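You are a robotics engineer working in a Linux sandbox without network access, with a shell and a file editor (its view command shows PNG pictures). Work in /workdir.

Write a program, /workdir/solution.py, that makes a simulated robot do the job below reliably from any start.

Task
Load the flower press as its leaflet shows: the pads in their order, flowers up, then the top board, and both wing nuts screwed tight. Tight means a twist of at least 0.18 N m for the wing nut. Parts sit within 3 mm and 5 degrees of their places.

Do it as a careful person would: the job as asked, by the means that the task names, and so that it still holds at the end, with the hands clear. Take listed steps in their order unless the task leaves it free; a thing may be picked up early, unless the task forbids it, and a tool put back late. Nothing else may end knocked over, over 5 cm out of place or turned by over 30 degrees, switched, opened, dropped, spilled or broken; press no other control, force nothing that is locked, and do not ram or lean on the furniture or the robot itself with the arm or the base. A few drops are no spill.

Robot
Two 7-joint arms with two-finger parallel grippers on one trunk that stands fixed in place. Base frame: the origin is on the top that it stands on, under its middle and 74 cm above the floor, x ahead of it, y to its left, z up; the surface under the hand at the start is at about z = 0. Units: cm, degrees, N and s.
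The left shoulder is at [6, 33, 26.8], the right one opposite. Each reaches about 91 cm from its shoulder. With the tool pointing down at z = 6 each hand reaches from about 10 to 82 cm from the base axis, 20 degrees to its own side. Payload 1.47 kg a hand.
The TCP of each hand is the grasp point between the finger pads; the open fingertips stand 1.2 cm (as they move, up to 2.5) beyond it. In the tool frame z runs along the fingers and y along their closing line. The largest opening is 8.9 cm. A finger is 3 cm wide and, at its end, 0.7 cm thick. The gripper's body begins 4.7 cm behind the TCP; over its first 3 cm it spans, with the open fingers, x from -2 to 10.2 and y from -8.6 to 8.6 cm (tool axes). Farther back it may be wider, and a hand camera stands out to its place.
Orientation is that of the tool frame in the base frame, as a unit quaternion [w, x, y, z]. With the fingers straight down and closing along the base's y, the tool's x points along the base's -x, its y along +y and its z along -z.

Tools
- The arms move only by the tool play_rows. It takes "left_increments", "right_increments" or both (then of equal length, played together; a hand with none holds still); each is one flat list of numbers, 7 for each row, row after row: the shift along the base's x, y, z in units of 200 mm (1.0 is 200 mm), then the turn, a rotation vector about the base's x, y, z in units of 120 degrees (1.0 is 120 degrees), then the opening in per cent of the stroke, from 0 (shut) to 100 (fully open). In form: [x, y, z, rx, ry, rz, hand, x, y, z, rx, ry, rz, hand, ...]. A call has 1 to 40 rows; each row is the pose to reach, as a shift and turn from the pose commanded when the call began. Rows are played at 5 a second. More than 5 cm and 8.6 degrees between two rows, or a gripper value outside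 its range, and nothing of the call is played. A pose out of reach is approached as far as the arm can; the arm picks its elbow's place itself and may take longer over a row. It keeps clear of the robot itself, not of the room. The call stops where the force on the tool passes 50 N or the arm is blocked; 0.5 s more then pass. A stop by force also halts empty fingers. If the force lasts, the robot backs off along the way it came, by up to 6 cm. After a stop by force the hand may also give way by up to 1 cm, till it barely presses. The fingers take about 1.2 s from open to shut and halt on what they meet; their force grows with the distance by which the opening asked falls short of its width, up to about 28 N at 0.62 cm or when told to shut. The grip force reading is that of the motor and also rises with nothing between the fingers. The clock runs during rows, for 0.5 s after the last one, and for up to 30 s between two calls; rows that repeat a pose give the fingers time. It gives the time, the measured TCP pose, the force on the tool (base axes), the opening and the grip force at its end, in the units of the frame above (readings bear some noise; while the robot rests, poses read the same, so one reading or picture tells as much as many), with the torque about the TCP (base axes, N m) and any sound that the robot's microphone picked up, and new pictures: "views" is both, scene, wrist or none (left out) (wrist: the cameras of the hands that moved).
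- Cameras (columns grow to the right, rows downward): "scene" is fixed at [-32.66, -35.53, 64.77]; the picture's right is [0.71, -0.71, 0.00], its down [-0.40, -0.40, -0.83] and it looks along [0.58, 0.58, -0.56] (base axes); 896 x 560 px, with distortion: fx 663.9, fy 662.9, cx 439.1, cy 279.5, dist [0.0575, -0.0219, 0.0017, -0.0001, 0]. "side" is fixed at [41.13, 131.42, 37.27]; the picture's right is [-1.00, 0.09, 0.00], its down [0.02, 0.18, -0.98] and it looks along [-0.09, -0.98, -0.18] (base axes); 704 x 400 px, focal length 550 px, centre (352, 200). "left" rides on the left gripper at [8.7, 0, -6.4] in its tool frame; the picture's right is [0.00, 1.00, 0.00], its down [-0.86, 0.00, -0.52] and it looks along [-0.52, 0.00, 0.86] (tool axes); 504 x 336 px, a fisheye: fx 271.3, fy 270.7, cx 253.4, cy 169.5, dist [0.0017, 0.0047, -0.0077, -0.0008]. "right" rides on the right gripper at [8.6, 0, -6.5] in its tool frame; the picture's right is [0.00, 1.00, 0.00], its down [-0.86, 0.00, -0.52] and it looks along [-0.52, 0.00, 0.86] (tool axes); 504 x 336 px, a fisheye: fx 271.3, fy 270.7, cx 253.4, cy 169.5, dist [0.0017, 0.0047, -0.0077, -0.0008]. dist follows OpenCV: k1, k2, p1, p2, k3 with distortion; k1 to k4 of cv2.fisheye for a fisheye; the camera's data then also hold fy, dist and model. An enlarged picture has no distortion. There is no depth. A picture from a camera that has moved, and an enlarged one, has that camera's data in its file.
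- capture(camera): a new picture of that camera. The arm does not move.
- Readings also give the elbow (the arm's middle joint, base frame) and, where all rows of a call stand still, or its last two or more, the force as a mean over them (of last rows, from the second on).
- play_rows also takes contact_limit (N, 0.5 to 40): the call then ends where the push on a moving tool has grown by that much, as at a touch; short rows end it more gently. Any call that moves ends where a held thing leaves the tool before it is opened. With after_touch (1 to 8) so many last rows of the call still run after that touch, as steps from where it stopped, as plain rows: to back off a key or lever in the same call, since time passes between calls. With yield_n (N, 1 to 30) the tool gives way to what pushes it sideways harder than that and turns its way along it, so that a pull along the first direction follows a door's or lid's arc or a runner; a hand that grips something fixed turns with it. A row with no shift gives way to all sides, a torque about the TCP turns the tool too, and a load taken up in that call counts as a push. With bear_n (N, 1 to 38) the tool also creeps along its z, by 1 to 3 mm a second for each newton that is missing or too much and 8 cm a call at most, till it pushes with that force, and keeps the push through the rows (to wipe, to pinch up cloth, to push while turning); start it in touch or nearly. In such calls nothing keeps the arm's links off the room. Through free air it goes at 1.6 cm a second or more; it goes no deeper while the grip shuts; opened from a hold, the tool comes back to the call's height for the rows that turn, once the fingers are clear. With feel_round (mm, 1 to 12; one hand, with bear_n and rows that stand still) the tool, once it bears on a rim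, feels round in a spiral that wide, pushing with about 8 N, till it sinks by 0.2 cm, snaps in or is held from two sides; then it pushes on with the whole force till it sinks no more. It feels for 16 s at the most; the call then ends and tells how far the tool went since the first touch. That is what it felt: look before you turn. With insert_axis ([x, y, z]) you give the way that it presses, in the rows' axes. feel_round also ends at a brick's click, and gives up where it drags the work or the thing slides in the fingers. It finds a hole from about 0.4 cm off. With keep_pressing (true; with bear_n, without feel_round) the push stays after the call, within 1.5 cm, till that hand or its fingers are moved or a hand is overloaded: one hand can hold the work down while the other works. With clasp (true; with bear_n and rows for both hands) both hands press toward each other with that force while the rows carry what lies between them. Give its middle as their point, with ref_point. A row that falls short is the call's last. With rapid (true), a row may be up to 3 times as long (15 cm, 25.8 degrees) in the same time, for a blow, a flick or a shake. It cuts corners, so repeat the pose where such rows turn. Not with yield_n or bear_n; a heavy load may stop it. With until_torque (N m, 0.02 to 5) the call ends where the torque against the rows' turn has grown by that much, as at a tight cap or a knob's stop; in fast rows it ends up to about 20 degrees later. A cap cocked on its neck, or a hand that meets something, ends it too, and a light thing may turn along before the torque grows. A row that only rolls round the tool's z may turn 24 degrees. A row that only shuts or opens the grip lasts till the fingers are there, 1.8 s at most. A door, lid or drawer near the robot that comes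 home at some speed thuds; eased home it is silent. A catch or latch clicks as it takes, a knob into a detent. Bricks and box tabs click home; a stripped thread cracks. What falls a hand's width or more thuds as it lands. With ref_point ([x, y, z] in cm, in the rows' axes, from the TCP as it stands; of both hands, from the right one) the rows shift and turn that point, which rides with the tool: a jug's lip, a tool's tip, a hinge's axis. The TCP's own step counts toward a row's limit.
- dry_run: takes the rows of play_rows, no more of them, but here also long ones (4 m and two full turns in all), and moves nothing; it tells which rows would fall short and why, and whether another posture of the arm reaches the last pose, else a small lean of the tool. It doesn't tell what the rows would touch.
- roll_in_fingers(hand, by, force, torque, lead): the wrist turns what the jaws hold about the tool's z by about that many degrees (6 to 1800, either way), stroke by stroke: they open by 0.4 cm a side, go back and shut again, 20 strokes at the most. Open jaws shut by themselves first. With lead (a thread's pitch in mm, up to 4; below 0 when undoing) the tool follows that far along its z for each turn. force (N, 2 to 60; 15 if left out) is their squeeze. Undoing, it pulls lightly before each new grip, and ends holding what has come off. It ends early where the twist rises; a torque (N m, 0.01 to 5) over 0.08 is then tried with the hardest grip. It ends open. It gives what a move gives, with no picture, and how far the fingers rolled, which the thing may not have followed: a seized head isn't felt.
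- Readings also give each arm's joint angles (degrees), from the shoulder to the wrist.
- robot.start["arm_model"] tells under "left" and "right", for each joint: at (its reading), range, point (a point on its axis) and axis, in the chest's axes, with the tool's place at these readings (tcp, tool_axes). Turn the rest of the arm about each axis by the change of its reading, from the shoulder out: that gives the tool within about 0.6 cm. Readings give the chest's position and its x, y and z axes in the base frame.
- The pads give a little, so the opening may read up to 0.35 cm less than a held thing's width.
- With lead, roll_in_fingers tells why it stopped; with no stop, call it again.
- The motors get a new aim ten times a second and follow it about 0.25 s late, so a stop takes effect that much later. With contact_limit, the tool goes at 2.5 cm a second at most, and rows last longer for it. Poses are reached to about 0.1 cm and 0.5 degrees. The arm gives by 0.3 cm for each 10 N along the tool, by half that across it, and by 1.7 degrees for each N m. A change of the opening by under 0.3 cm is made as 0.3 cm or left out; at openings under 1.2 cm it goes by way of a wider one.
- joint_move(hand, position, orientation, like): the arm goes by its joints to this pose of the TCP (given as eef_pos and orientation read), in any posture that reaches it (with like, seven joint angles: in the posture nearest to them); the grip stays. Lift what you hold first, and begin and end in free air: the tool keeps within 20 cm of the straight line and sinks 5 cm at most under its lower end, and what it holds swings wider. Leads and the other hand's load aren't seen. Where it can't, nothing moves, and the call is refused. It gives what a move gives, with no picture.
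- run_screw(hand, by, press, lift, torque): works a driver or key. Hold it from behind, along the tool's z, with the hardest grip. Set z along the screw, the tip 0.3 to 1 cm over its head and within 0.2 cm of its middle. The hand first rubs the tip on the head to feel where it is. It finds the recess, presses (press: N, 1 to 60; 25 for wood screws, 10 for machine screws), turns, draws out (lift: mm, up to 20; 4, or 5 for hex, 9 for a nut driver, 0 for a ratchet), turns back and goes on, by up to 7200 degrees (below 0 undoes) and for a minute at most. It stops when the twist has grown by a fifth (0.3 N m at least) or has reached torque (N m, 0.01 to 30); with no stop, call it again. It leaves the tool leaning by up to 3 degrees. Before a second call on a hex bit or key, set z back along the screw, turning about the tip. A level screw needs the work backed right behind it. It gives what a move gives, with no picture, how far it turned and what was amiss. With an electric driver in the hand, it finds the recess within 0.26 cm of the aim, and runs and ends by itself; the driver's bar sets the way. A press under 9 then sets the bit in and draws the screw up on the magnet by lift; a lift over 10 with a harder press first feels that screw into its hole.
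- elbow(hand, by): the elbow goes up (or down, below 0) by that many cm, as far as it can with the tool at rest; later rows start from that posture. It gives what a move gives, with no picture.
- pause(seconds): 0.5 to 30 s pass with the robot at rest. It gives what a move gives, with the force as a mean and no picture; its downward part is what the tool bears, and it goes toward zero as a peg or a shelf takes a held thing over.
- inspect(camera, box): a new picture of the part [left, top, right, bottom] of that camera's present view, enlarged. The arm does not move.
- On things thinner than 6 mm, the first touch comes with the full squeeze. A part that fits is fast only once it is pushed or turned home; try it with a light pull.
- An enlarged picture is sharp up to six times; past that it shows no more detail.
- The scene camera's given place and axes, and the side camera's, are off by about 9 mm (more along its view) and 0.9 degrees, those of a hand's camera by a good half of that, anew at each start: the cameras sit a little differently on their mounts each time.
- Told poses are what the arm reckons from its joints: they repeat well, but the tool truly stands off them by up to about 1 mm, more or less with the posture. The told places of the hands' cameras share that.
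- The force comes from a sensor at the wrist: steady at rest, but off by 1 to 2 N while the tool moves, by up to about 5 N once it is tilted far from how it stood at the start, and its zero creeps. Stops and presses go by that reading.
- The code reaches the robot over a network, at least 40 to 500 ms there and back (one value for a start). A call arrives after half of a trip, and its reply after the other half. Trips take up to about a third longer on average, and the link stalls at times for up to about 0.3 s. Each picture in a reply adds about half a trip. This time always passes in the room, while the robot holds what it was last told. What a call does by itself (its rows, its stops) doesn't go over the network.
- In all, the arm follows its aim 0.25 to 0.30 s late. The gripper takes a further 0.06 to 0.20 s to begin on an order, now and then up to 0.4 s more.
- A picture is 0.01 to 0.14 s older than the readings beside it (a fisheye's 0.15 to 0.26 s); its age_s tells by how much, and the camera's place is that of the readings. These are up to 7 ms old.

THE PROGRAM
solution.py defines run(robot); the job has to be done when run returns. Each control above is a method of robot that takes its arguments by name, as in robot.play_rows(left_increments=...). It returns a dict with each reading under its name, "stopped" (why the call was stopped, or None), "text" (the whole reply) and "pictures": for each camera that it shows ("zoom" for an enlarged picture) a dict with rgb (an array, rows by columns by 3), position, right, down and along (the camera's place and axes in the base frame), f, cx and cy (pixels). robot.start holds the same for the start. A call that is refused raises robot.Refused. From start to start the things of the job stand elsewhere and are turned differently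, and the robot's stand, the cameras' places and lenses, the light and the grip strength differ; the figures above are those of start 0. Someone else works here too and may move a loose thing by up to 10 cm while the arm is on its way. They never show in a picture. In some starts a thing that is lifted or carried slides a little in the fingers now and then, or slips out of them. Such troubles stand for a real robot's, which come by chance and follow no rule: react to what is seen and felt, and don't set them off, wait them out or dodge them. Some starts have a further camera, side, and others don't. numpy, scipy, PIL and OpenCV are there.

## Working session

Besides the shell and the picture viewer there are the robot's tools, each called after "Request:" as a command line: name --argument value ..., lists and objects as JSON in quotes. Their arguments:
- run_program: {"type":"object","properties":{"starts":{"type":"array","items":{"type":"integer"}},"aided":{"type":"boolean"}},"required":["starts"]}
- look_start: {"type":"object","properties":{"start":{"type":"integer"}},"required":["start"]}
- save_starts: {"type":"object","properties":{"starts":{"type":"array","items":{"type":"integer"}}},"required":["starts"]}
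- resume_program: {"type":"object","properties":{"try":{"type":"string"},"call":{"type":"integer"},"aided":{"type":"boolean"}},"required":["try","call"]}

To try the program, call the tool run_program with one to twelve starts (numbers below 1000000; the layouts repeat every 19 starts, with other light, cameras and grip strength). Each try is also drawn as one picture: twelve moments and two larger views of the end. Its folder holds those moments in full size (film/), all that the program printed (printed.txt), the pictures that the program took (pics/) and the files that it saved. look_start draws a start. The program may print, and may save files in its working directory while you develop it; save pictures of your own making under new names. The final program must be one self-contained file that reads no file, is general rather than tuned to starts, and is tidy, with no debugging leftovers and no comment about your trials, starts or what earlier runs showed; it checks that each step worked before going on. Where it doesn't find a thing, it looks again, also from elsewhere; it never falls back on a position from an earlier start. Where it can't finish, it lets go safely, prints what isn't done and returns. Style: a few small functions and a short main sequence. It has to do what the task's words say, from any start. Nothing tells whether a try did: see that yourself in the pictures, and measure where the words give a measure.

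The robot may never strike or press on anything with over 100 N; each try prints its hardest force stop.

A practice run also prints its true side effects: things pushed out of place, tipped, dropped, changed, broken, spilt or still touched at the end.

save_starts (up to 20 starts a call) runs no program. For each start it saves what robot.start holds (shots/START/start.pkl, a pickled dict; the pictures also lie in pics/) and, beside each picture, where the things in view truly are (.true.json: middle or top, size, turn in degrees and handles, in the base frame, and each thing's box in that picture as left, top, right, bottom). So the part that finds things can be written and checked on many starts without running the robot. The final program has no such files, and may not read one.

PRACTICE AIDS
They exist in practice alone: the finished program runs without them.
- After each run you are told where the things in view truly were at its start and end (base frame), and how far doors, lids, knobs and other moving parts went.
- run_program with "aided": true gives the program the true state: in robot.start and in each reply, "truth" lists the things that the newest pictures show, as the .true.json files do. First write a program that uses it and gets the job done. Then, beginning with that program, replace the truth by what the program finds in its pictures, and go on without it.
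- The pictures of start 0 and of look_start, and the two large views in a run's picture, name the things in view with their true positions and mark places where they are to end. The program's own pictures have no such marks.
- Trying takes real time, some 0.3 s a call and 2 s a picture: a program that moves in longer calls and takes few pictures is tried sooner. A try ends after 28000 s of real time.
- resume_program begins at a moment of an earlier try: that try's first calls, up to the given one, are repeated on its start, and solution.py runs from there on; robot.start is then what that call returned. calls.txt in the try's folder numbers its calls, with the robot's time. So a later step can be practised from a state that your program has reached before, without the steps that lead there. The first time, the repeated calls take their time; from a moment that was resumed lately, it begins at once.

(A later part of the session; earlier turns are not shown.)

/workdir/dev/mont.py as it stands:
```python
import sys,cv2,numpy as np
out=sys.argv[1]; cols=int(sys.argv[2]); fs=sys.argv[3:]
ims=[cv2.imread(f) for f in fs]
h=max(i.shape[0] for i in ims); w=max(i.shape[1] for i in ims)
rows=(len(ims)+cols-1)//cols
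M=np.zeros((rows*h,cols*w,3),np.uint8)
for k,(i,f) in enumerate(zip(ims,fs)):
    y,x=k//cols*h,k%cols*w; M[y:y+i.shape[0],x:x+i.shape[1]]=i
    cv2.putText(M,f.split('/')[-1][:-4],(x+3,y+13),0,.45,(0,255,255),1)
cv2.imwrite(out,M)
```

View /workdir/start0/pics/000_scene.png

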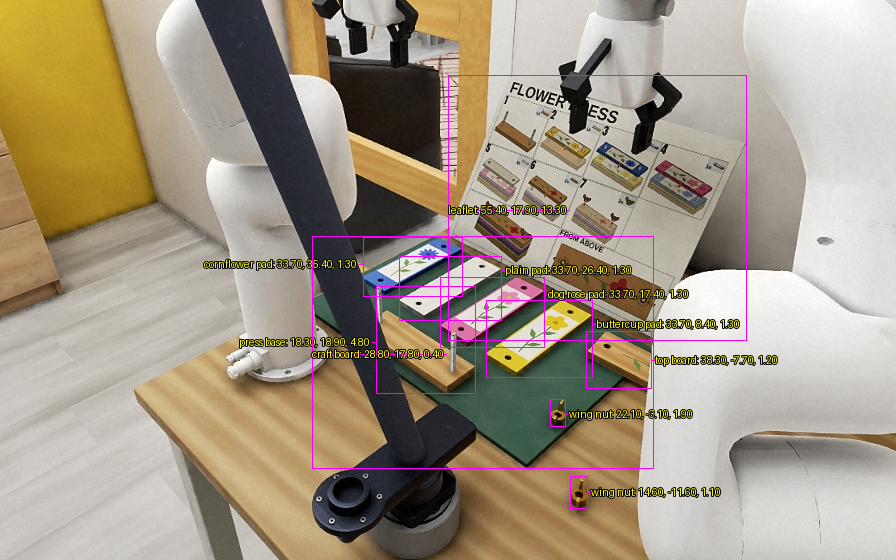

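View /workdir/v/lay.png

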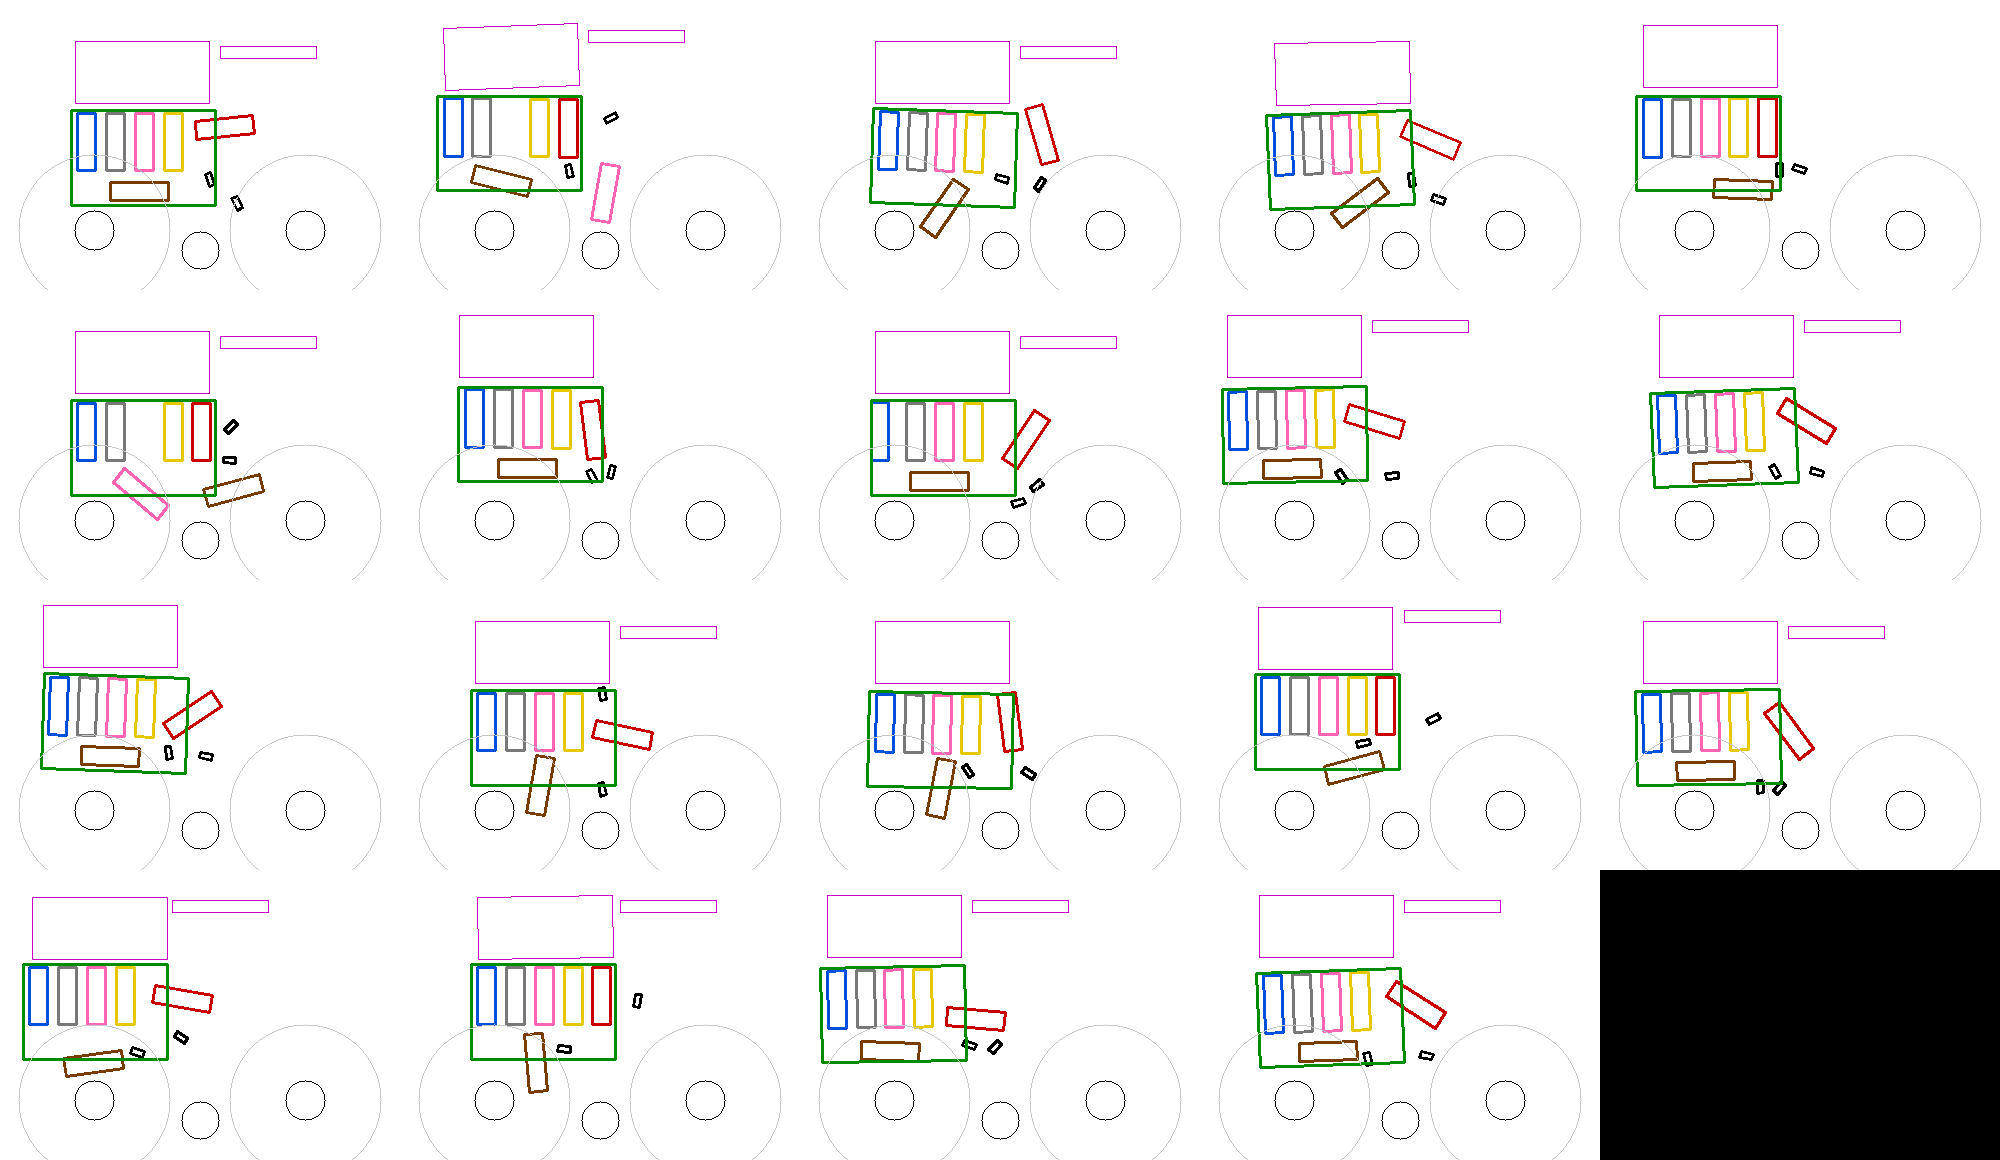

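```bash
cd /workdir && grep -E "^(tq|roll1|first|touch|regrip)" runs/009_start0/printed.txt | cut -c1-230 | sed 's/row [0-9]* (left hand): the torque grew by the/STOP/' | head -70; tail -5 runs/009_start0/printed.txt | cut -c1-1500
```

```text
touch 208.4 [24.49, 6.94, 11.35] yaw 89.8 F [-0.1, 0.1, -0.1] Mz 0.0 gap 1.81 RF [0.3, 0.0, 0.3] row 9 (left hand): the force on the tool cha ([([24.5, 6.9, 9.8], 90.0)], 0.0) []
first 228.9 [24.03, 7.01, 10.44] yaw -90.8 F [-1.8, 0.9, 1.4] Mz 0.03 gap 1.81 RF [0.5, 0.1, 0.2]  ([([24.0, 7.0, 9.0], -91.0)], 19.0) []
roll10 316.3 [24.08, 6.95, 9.86] yaw -62.4 F [0.4, -0.3, 0.1] Mz -0.07 gap 1.78 RF [0.5, 0.1, 0.6] STOP am ([([24.1, 6.9, 8.3], 108.0)], 19.0) []
tq 0.10 317.4 [24.09, 6.95, 9.86] yaw -62.7 F [0.2, -0.2, 0.0] Mz -0.06 gap 1.78 RF [0.6, 0.1, 0.7] STOP am ([([24.1, 6.9, 8.3], 105.0)], 19.0) []
tq 0.15 319.7 [24.09, 6.94, 9.86] yaw -58.7 F [0.7, 0.0, 0.1] Mz -0.13 gap 1.78 RF [0.4, 0.1, 0.6] STOP am ([([24.1, 6.9, 8.3], 105.0)], 19.0) []
tq 0.20 323.0 [24.09, 6.94, 9.86] yaw -59.7 F [0.3, 0.3, 0.1] Mz -0.11 gap 1.7 RF [0.4, 0.1, 0.7] STOP am ([([24.1, 6.9, 8.3], 105.0)], 19.0) []
tq 0.25 328.1 [24.1, 6.93, 9.85] yaw -69.2 F [0.1, -0.1, 0.3] Mz -0.06 gap 1.78 RF [0.4, 0.1, 0.6] STOP am ([([24.1, 7.0, 8.3], 100.0)], 19.0) []
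tq 0.30 336.4 [24.09, 6.97, 9.85] yaw -107.5 F [-1.8, 2.1, 0.9] Mz 0.25 gap 1.81 RF [0.6, -0.4, 0.8]  ([([24.1, 7.0, 8.3], 96.0)], 16.0) []
touch 367.0 [38.38, 11.1, 11.32] yaw 89.8 F [0.1, 0.0, -0.1] Mz -0.01 gap 1.81 RF [0.4, 0.0, 0.3] row 9 (left hand): the force on the tool cha ([([24.1, 6.9, 8.3], 97.0), ([38.4, 11.1, 9.7], 90.0)], 16.0) []
first 387.3 [38.21, 11.07, 10.47] yaw -89.0 F [0.6, -3.6, 4.3] Mz 0.02 gap 1.81 RF [0.4, 0.0, 0.2]  ([([28.2, 0.2, 8.3], 128.0), ([38.2, 11.1, 9.0], -87.0)], 47.0) []
tq 0.10 476.8 [38.02, 11.32, 9.71] yaw -67.0 F [0.7, 0.6, 0.1] Mz -0.07 gap 1.81 RF [0.5, 0.3, 0.1] STOP am ([([28.1, 0.3, 8.3], 129.0), ([38.0, 11.3, 8.3], -65.0)], 48.0) []
tq 0.20 483.8 [38.05, 11.31, 9.71] yaw -105.6 F [0.8, -0.1, 0.3] Mz 0.06 gap 1.81 RF [0.5, 0.2, 0.1]  ([([28.0, 0.4, 8.3], 129.0), ([38.1, 11.3, 8.3], -104.0)], 47.0) []
tq 0.30 490.1 [38.06, 11.31, 9.71] yaw -144.6 F [0.3, -0.1, 0.3] Mz 0.09 gap 1.81 RF [0.4, 0.2, 0.4]  ([([28.0, 0.4, 8.3], 129.0), ([38.1, 11.3, 8.3], -142.0)], 47.0) []
tq 0.20 498.0 [38.05, 11.3, 9.71] yaw 176.4 F [0.5, 0.1, 0.3] Mz 0.08 gap 1.81 RF [0.6, 0.3, 0.2]  ([([28.0, 0.4, 8.3], 129.0), ([38.1, 11.3, 8.3], 179.0)], 47.0) []
regrip
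tq 0.40 510.7 [38.07, 11.31, 9.73] yaw -52.8 F [0.3, -0.3, 0.1] Mz 0.05 gap 1.78 RF [0.5, 0.3, 0.2]  ([([28.0, 0.4, 8.3], 130.0), ([38.0, 11.3, 8.3], 141.0)], 48.0) []
tq 0.50 517.0 [38.07, 11.29, 9.72] yaw -91.3 F [0.9, -0.6, 0.5] Mz 0.22 gap 1.81 RF [0.5, 0.3, 0.0]  ([([28.0, 0.4, 8.3], 130.0), ([38.0, 11.3, 8.3], 112.0)], 47.0) []
tq 0.60 523.5 [38.07, 11.29, 9.71] yaw -130.6 F [0.6, 0.1, 0.1] Mz 0.13 gap 1.81 RF [-0.2, 1.4, 0.1]  ([([27.8, 0.6, 8.3], 128.0), ([38.1, 11.3, 8.2], 73.0)], 46.0) []
tq 0.70 529.8 [38.07, 11.29, 9.69] yaw -169.6 F [0.7, 0.0, 0.0] Mz 0.13 gap 1.81 RF [-0.1, 1.1, 0.1]  ([([27.8, 0.6, 8.3], 128.0), ([38.1, 11.3, 8.2], 34.0)], 46.0) []
regrip
tq 0.80 542.5 [38.08, 11.33, 9.77] yaw -38.4 F [0.7, 0.1, 0.4] Mz 0.15 gap 1.81 RF [-0.5, 1.6, 0.0]  ([([27.8, 0.7, 8.3], 129.0), ([38.1, 11.3, 8.2], -14.0)], 46.0) []
regrip
tq 0.80 542.5 [38.08, 11.33, 9.77] yaw -38.4 F [0.7, 0.1, 0.4] Mz 0.15 gap 1.81 RF [-0.5, 1.6, 0.0]  ([([27.8, 0.7, 8.3], 129.0), ([38.1, 11.3, 8.2], -14.0)], 46.0) []
   back 543.6 [38.09, 11.33, 9.77] yaw -33.8 F [0.6, 0.2, 0.0] Mz -0.1 gap 1.81 RF [-0.1, 1.2, 0.2]  ([([27.8, 0.7, 8.3], 129.0), ([38.1, 11.3, 8.2], -10.0)], 46.0) []
   travel  dt 1.5 dq 31 err [-0.031 -0.063  0.01 ] [ 0.1 -0.1  0.1] qerr [ 0. -0. -0.  0. -0. -0.  0.] sag 0.0 
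   travel  dt 3.4 dq 126 err [ 0.02 -0.01  0.06] [ 0.   0.1 -0.1] qerr [ 1.  0. -0. -0. -0.  0.  1.] sag 0.0 
```

```bash
cd /workdir && grep -n -A32 "^touch 367" runs/009_start0/printed.txt | cut -c1-260 | sed 's/row [0-9]* (left hand): the torque grew by the/STOP/'; grep -n "" runs/009_start0/calls.txt | tail -80 | cut -c1-250 | head -40
```

```text
83:touch 367.0 [38.38, 11.1, 11.32] yaw 89.8 F [0.1, 0.0, -0.1] Mz -0.01 gap 1.81 RF [0.4, 0.0, 0.3] row 9 (left hand): the force on the tool cha ([([24.1, 6.9, 8.3], 97.0), ([38.4, 11.1, 9.7], 90.0)], 16.0) []
84-feel t 384.7 p [38.25 11.07 10.54] yaw 90.3 z [ 0.006 -0.006 -1.   ] F [0.4, -2.0, 5.7] M [-0.06, 0.0, 0.03] gap 1.81 27.6 J [36.8, -3.9, -2.5, 144.0, -0.3, 39.5, 124.8] 
85-     ['the left tool went since the first touch: [-0.15, -0.05, -0.1]']
86-first 387.3 [38.21, 11.07, 10.47] yaw -89.0 F [0.6, -3.6, 4.3] Mz 0.02 gap 1.81 RF [0.4, 0.0, 0.2]  ([([28.2, 0.2, 8.3], 128.0), ([38.2, 11.1, 9.0], -87.0)], 47.0) []
87-   travel  dt 4.2 dq 126 err [0.039 0.037 0.03 ] [ 0.1 -0.1  0. ] qerr [ 1. -0. -1. -0. -1.  0.  1.] sag 0.0 
88-   travel  dt 1.7 dq 32 err [0.019 0.077 0.   ] [-0.1 -0.2 -0.1] qerr [-3.  0.  3. -0.  0.  0.  0.] sag -0.0 
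89-fence t 398.9 p [23.98  6.93  7.23] yaw -164.0 z [ 0.252  0.071 -0.965] F [0.6, 0.0, 0.3] M [0.0, 0.1, -0.02] gap 6.07 0.0 J [65.4, 5.7, 2.7, 142.0, -29.1, 25.7, -102.2] 
90-roll0 406.2 [37.99, 11.27, 10.22] yaw -89.4 F [-1.7, -2.1, 0.8] Mz 0.02 gap 1.81 RF [0.5, 0.1, 0.3]  ([([28.3, 0.2, 8.3], 130.0), ([38.0, 11.3, 8.9], 94.0)], 49.0) []
91-roll4 436.9 [38.03, 11.37, 10.0] yaw -89.2 F [1.9, 1.4, 0.3] Mz 0.01 gap 1.81 RF [0.5, 0.1, 0.2]  ([([28.2, 0.3, 8.3], 129.0), ([38.0, 11.3, 8.7], 93.0)], 48.0) []
92-roll8 466.5 [38.01, 11.35, 9.72] yaw -89.1 F [0.2, 0.2, -0.3] Mz 0.06 gap 1.81 RF [0.6, 0.2, 0.2]  ([([28.2, 0.3, 8.3], 129.0), ([38.0, 11.3, 8.4], 92.0)], 48.0) []
93-roll9 474.0 [38.02, 11.32, 9.72] yaw -58.6 F [0.6, 0.2, 0.4] Mz -0.06 gap 1.81 RF [0.6, 0.3, 0.1] STOP am ([([28.1, 0.3, 8.3], 129.0), ([38.0, 11.3, 8.3], -57.0)], 48.0) []
94-tq 0.10 476.8 [38.02, 11.32, 9.71] yaw -67.0 F [0.7, 0.6, 0.1] Mz -0.07 gap 1.81 RF [0.5, 0.3, 0.1] STOP am ([([28.1, 0.3, 8.3], 129.0), ([38.0, 11.3, 8.3], -65.0)], 48.0) []
95-   back 477.9 [38.02, 11.32, 9.72] yaw -62.0 F [0.5, 0.1, 0.8] Mz -0.04 gap 1.81 RF [0.6, 0.3, 0.2]  ([([28.1, 0.3, 8.3], 129.0), ([38.0, 11.3, 8.3], -60.0)], 48.0) []
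96-tq 0.20 483.8 [38.05, 11.31, 9.71] yaw -105.6 F [0.8, -0.1, 0.3] Mz 0.06 gap 1.81 RF [0.5, 0.2, 0.1]  ([([28.0, 0.4, 8.3], 129.0), ([38.1, 11.3, 8.3], -104.0)], 47.0) []
97-   back 485.0 [38.05, 11.31, 9.72] yaw -101.0 F [0.3, -0.3, 0.4] Mz -0.02 gap 1.81 RF [0.6, 0.2, 0.2]  ([([28.0, 0.4, 8.3], 129.0), ([38.1, 11.3, 8.3], -99.0)], 47.0) []
98-tq 0.30 490.1 [38.06, 11.31, 9.71] yaw -144.6 F [0.3, -0.1, 0.3] Mz 0.09 gap 1.81 RF [0.4, 0.2, 0.4]  ([([28.0, 0.4, 8.3], 129.0), ([38.1, 11.3, 8.3], -142.0)], 47.0) []
99-   back 491.3 [38.06, 11.31, 9.72] yaw -139.8 F [0.3, 0.6, 0.3] Mz -0.05 gap 1.81 RF [0.7, 0.3, 0.3]  ([([28.0, 0.4, 8.3], 129.0), ([38.1, 11.3, 8.3], -137.0)], 47.0) []
100-tq 0.20 498.0 [38.05, 11.3, 9.71] yaw 176.4 F [0.5, 0.1, 0.3] Mz 0.08 gap 1.81 RF [0.6, 0.3, 0.2]  ([([28.0, 0.4, 8.3], 129.0), ([38.1, 11.3, 8.3], 179.0)], 47.0) []
101-   back 499.1 [38.05, 11.31, 9.72] yaw -178.9 F [0.4, -0.1, 0.3] Mz -0.06 gap 1.81 RF [0.6, 0.3, 0.2]  ([([28.0, 0.4, 8.3], 129.0), ([38.1, 11.3, 8.3], -176.0)], 47.0) []
102-regrip
103-tq 0.40 510.7 [38.07, 11.31, 9.73] yaw -52.8 F [0.3, -0.3, 0.1] Mz 0.05 gap 1.78 RF [0.5, 0.3, 0.2]  ([([28.0, 0.4, 8.3], 130.0), ([38.0, 11.3, 8.3], 141.0)], 48.0) []
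104-   back 511.9 [38.08, 11.32, 9.73] yaw -47.6 F [0.4, 0.0, 0.1] Mz -0.02 gap 1.78 RF [0.6, 0.4, 0.2]  ([([28.0, 0.4, 8.3], 130.0), ([38.0, 11.3, 8.3], 146.0)], 48.0) []
105-tq 0.50 517.0 [38.07, 11.29, 9.72] yaw -91.3 F [0.9, -0.6, 0.5] Mz 0.22 gap 1.81 RF [0.5, 0.3, 0.0]  ([([28.0, 0.4, 8.3], 130.0), ([38.0, 11.3, 8.3], 112.0)], 47.0) []
106-   back 518.3 [38.06, 11.28, 9.72] yaw -86.9 F [0.5, 0.1, 0.4] Mz -0.09 gap 1.78 RF [0.5, 0.3, 0.3]  ([([28.0, 0.4, 8.3], 130.0), ([38.0, 11.3, 8.3], 113.0)], 47.0) []
107-tq 0.60 523.5 [38.07, 11.29, 9.71] yaw -130.6 F [0.6, 0.1, 0.1] Mz 0.13 gap 1.81 RF [-0.2, 1.4, 0.1]  ([([27.8, 0.6, 8.3], 128.0), ([38.1, 11.3, 8.2], 73.0)], 46.0) []
108-   back 524.6 [38.07, 11.28, 9.71] yaw -125.7 F [0.5, 0.3, 0.2] Mz -0.08 gap 1.81 RF [-0.2, 1.3, 0.1]  ([([27.8, 0.6, 8.3], 128.0), ([38.1, 11.3, 8.3], 78.0)], 46.0) []
109-tq 0.70 529.8 [38.07, 11.29, 9.69] yaw -169.6 F [0.7, 0.0, 0.0] Mz 0.13 gap 1.81 RF [-0.1, 1.1, 0.1]  ([([27.8, 0.6, 8.3], 128.0), ([38.1, 11.3, 8.2], 34.0)], 46.0) []
110-   back 530.9 [38.07, 11.29, 9.7] yaw -165.1 F [0.4, 0.5, -0.1] Mz -0.09 gap 1.81 RF [0.1, 1.1, 0.2]  ([([27.8, 0.6, 8.3], 128.0), ([38.1, 11.3, 8.2], 39.0)], 46.0) []
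111-regrip
112-tq 0.80 542.5 [38.08, 11.33, 9.77] yaw -38.4 F [0.7, 0.1, 0.4] Mz 0.15 gap 1.81 RF [-0.5, 1.6, 0.0]  ([([27.8, 0.7, 8.3], 129.0), ([38.1, 11.3, 8.2], -14.0)], 46.0) []
113-   back 543.6 [38.09, 11.33, 9.77] yaw -33.8 F [0.6, 0.2, 0.0] Mz -0.1 gap 1.81 RF [-0.1, 1.2, 0.2]  ([([27.8, 0.7, 8.3], 129.0), ([38.1, 11.3, 8.2], -10.0)], 46.0) []
114-   travel  dt 1.5 dq 31 err [-0.031 -0.063  0.01 ] [ 0.1 -0.1  0.1] qerr [ 0. -0. -0.  0. -0. -0.  0.] sag 0.0 
115-   travel  dt 3.4 dq 126 err [ 0.02 -0.01  0.06] [ 0.   0.1 -0.1] qerr [ 1.  0. -0. -0. -0.  0.  1.] sag 0.0 
154:154 336.4 s play_rows
155:155 337.5 s play_rows
156:156 339.4 s play_rows
157:157 340.6 s play_rows
158:158 340.8 s capture
159:159 341.1 s inspect
160:160 343.0 s play_rows
161:161 344.1 s play_rows
162:162 346.3 s joint_move
163:163 349.1 s joint_move
164:164 352.4 s joint_move
165:165 354.0 s play_rows
166:166 354.2 s inspect
167:167 355.5 s play_rows
168:168 357.4 s play_rows
169:169 359.6 s play_rows
170:170 361.1 s play_rows
171:171 362.9 s joint_move
172:172 363.9 s play_rows
173:173 364.1 s capture
174:174 364.4 s inspect
175:175 367.0 s play_rows
176:176 384.7 s play_rows
177:177 387.3 s play_rows
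178:178 391.5 s joint_move
179:179 393.2 s joint_move
180:180 397.1 s play_rows
181:181 398.9 s play_rows
182:182 403.8 s play_rows
183:183 406.2 s play_rows
184:184 410.7 s play_rows
185:185 413.9 s play_rows
186:186 418.4 s play_rows
187:187 421.2 s play_rows
188:188 426.1 s play_rows
189:189 429.2 s play_rows
190:190 433.8 s play_rows
191:191 436.9 s play_rows
192:192 441.5 s play_rows
193:193 444.2 s play_rows
```

```bash
cd /workdir
python3 dev/mont.py v/m.png 4 runs/009_start13/x_0[0-9]*.png runs/009_start13/x_1[0-1]*.png
```

```text
(no output)
```

View /workdir/v/m.png

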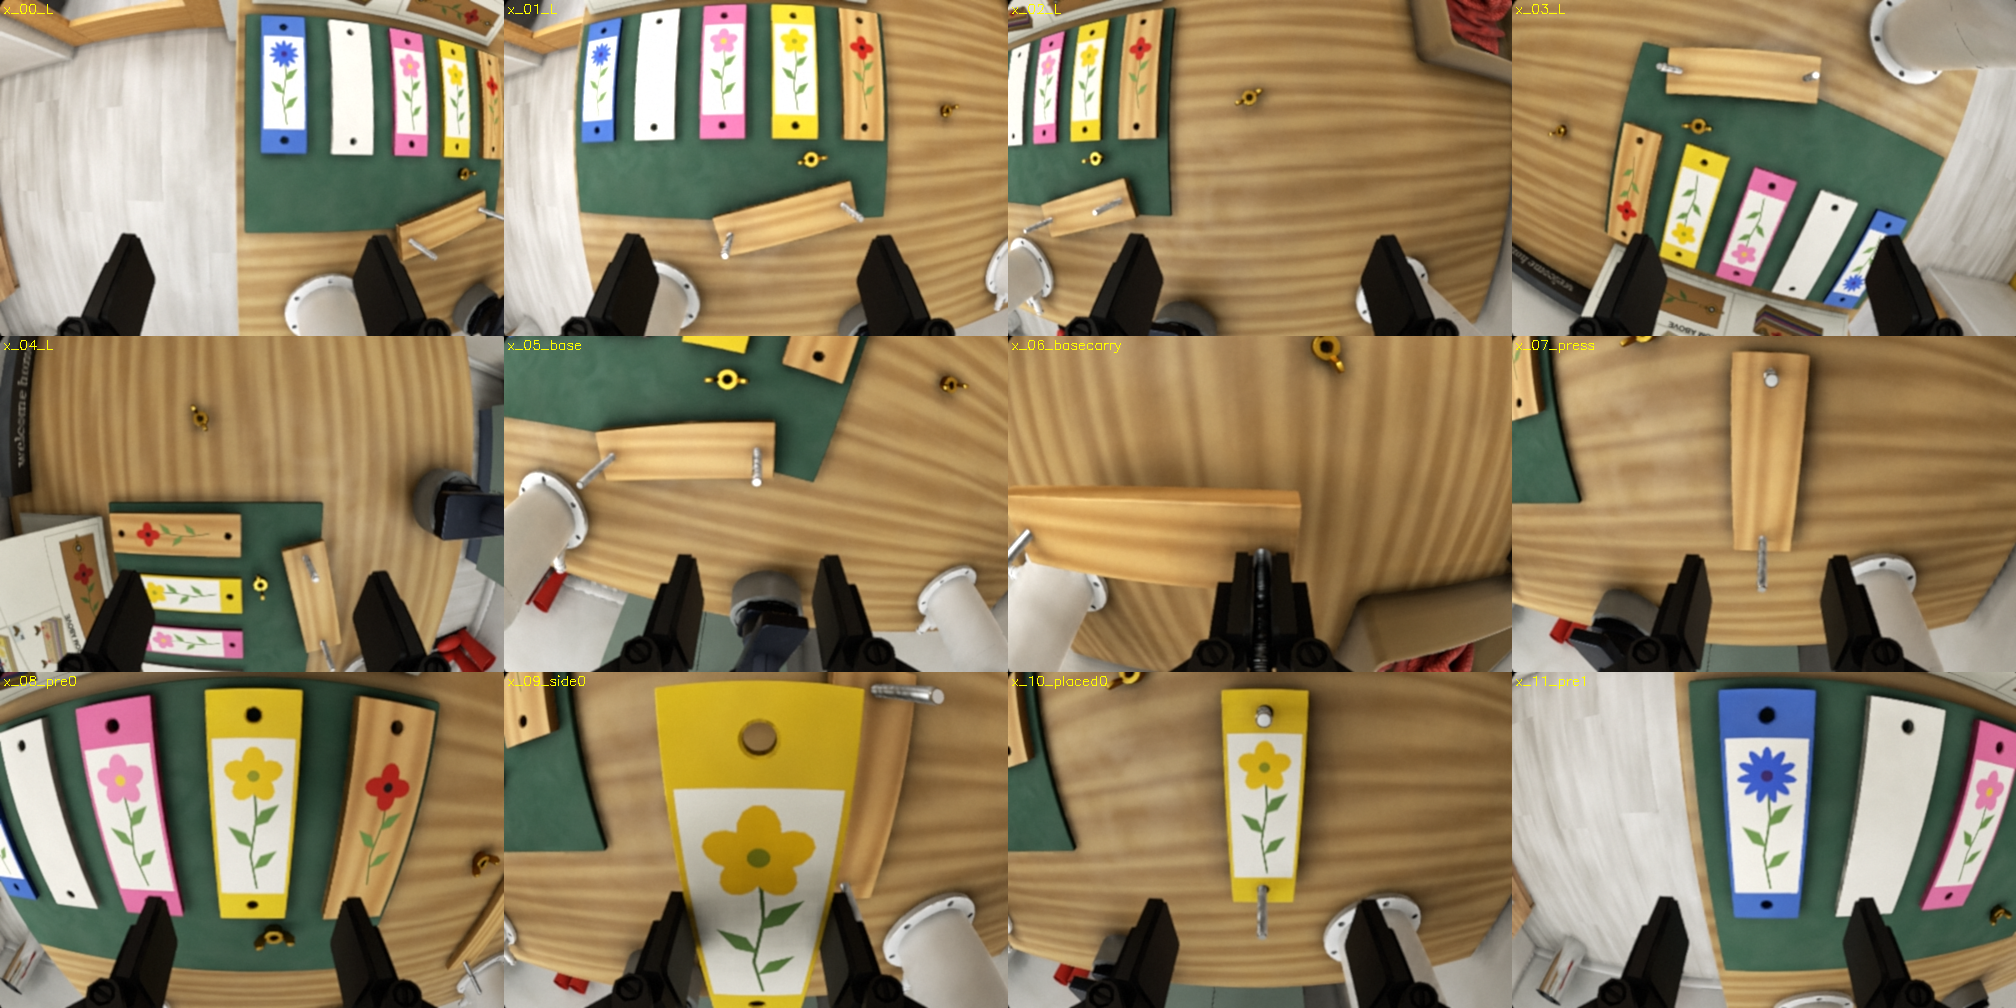

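```bash
cd /workdir && ls runs/007_start7 runs/007_start14 | grep -i nut; python3 dev/mont.py v/m.png 4 runs/009_start13/x_2[4-8]*.png runs/009_start13/x_29*.png runs/009_start13/x_31*.png runs/009_start13/x_33*.png; python3 -c "
import cv2;print(cv2.imread('v/m.png').shape, cv2.imread('runs/009_start13/x_24_nut.png').shape)"
```

```text
x_12_nut.png
x_13_nut.png
x_14_nut.png
x_15_nut.png
x_12_nut.png
x_13_nut.png
x_14_nut.png
x_15_nut.png
(1008, 2016, 3) (504, 504, 3)
```

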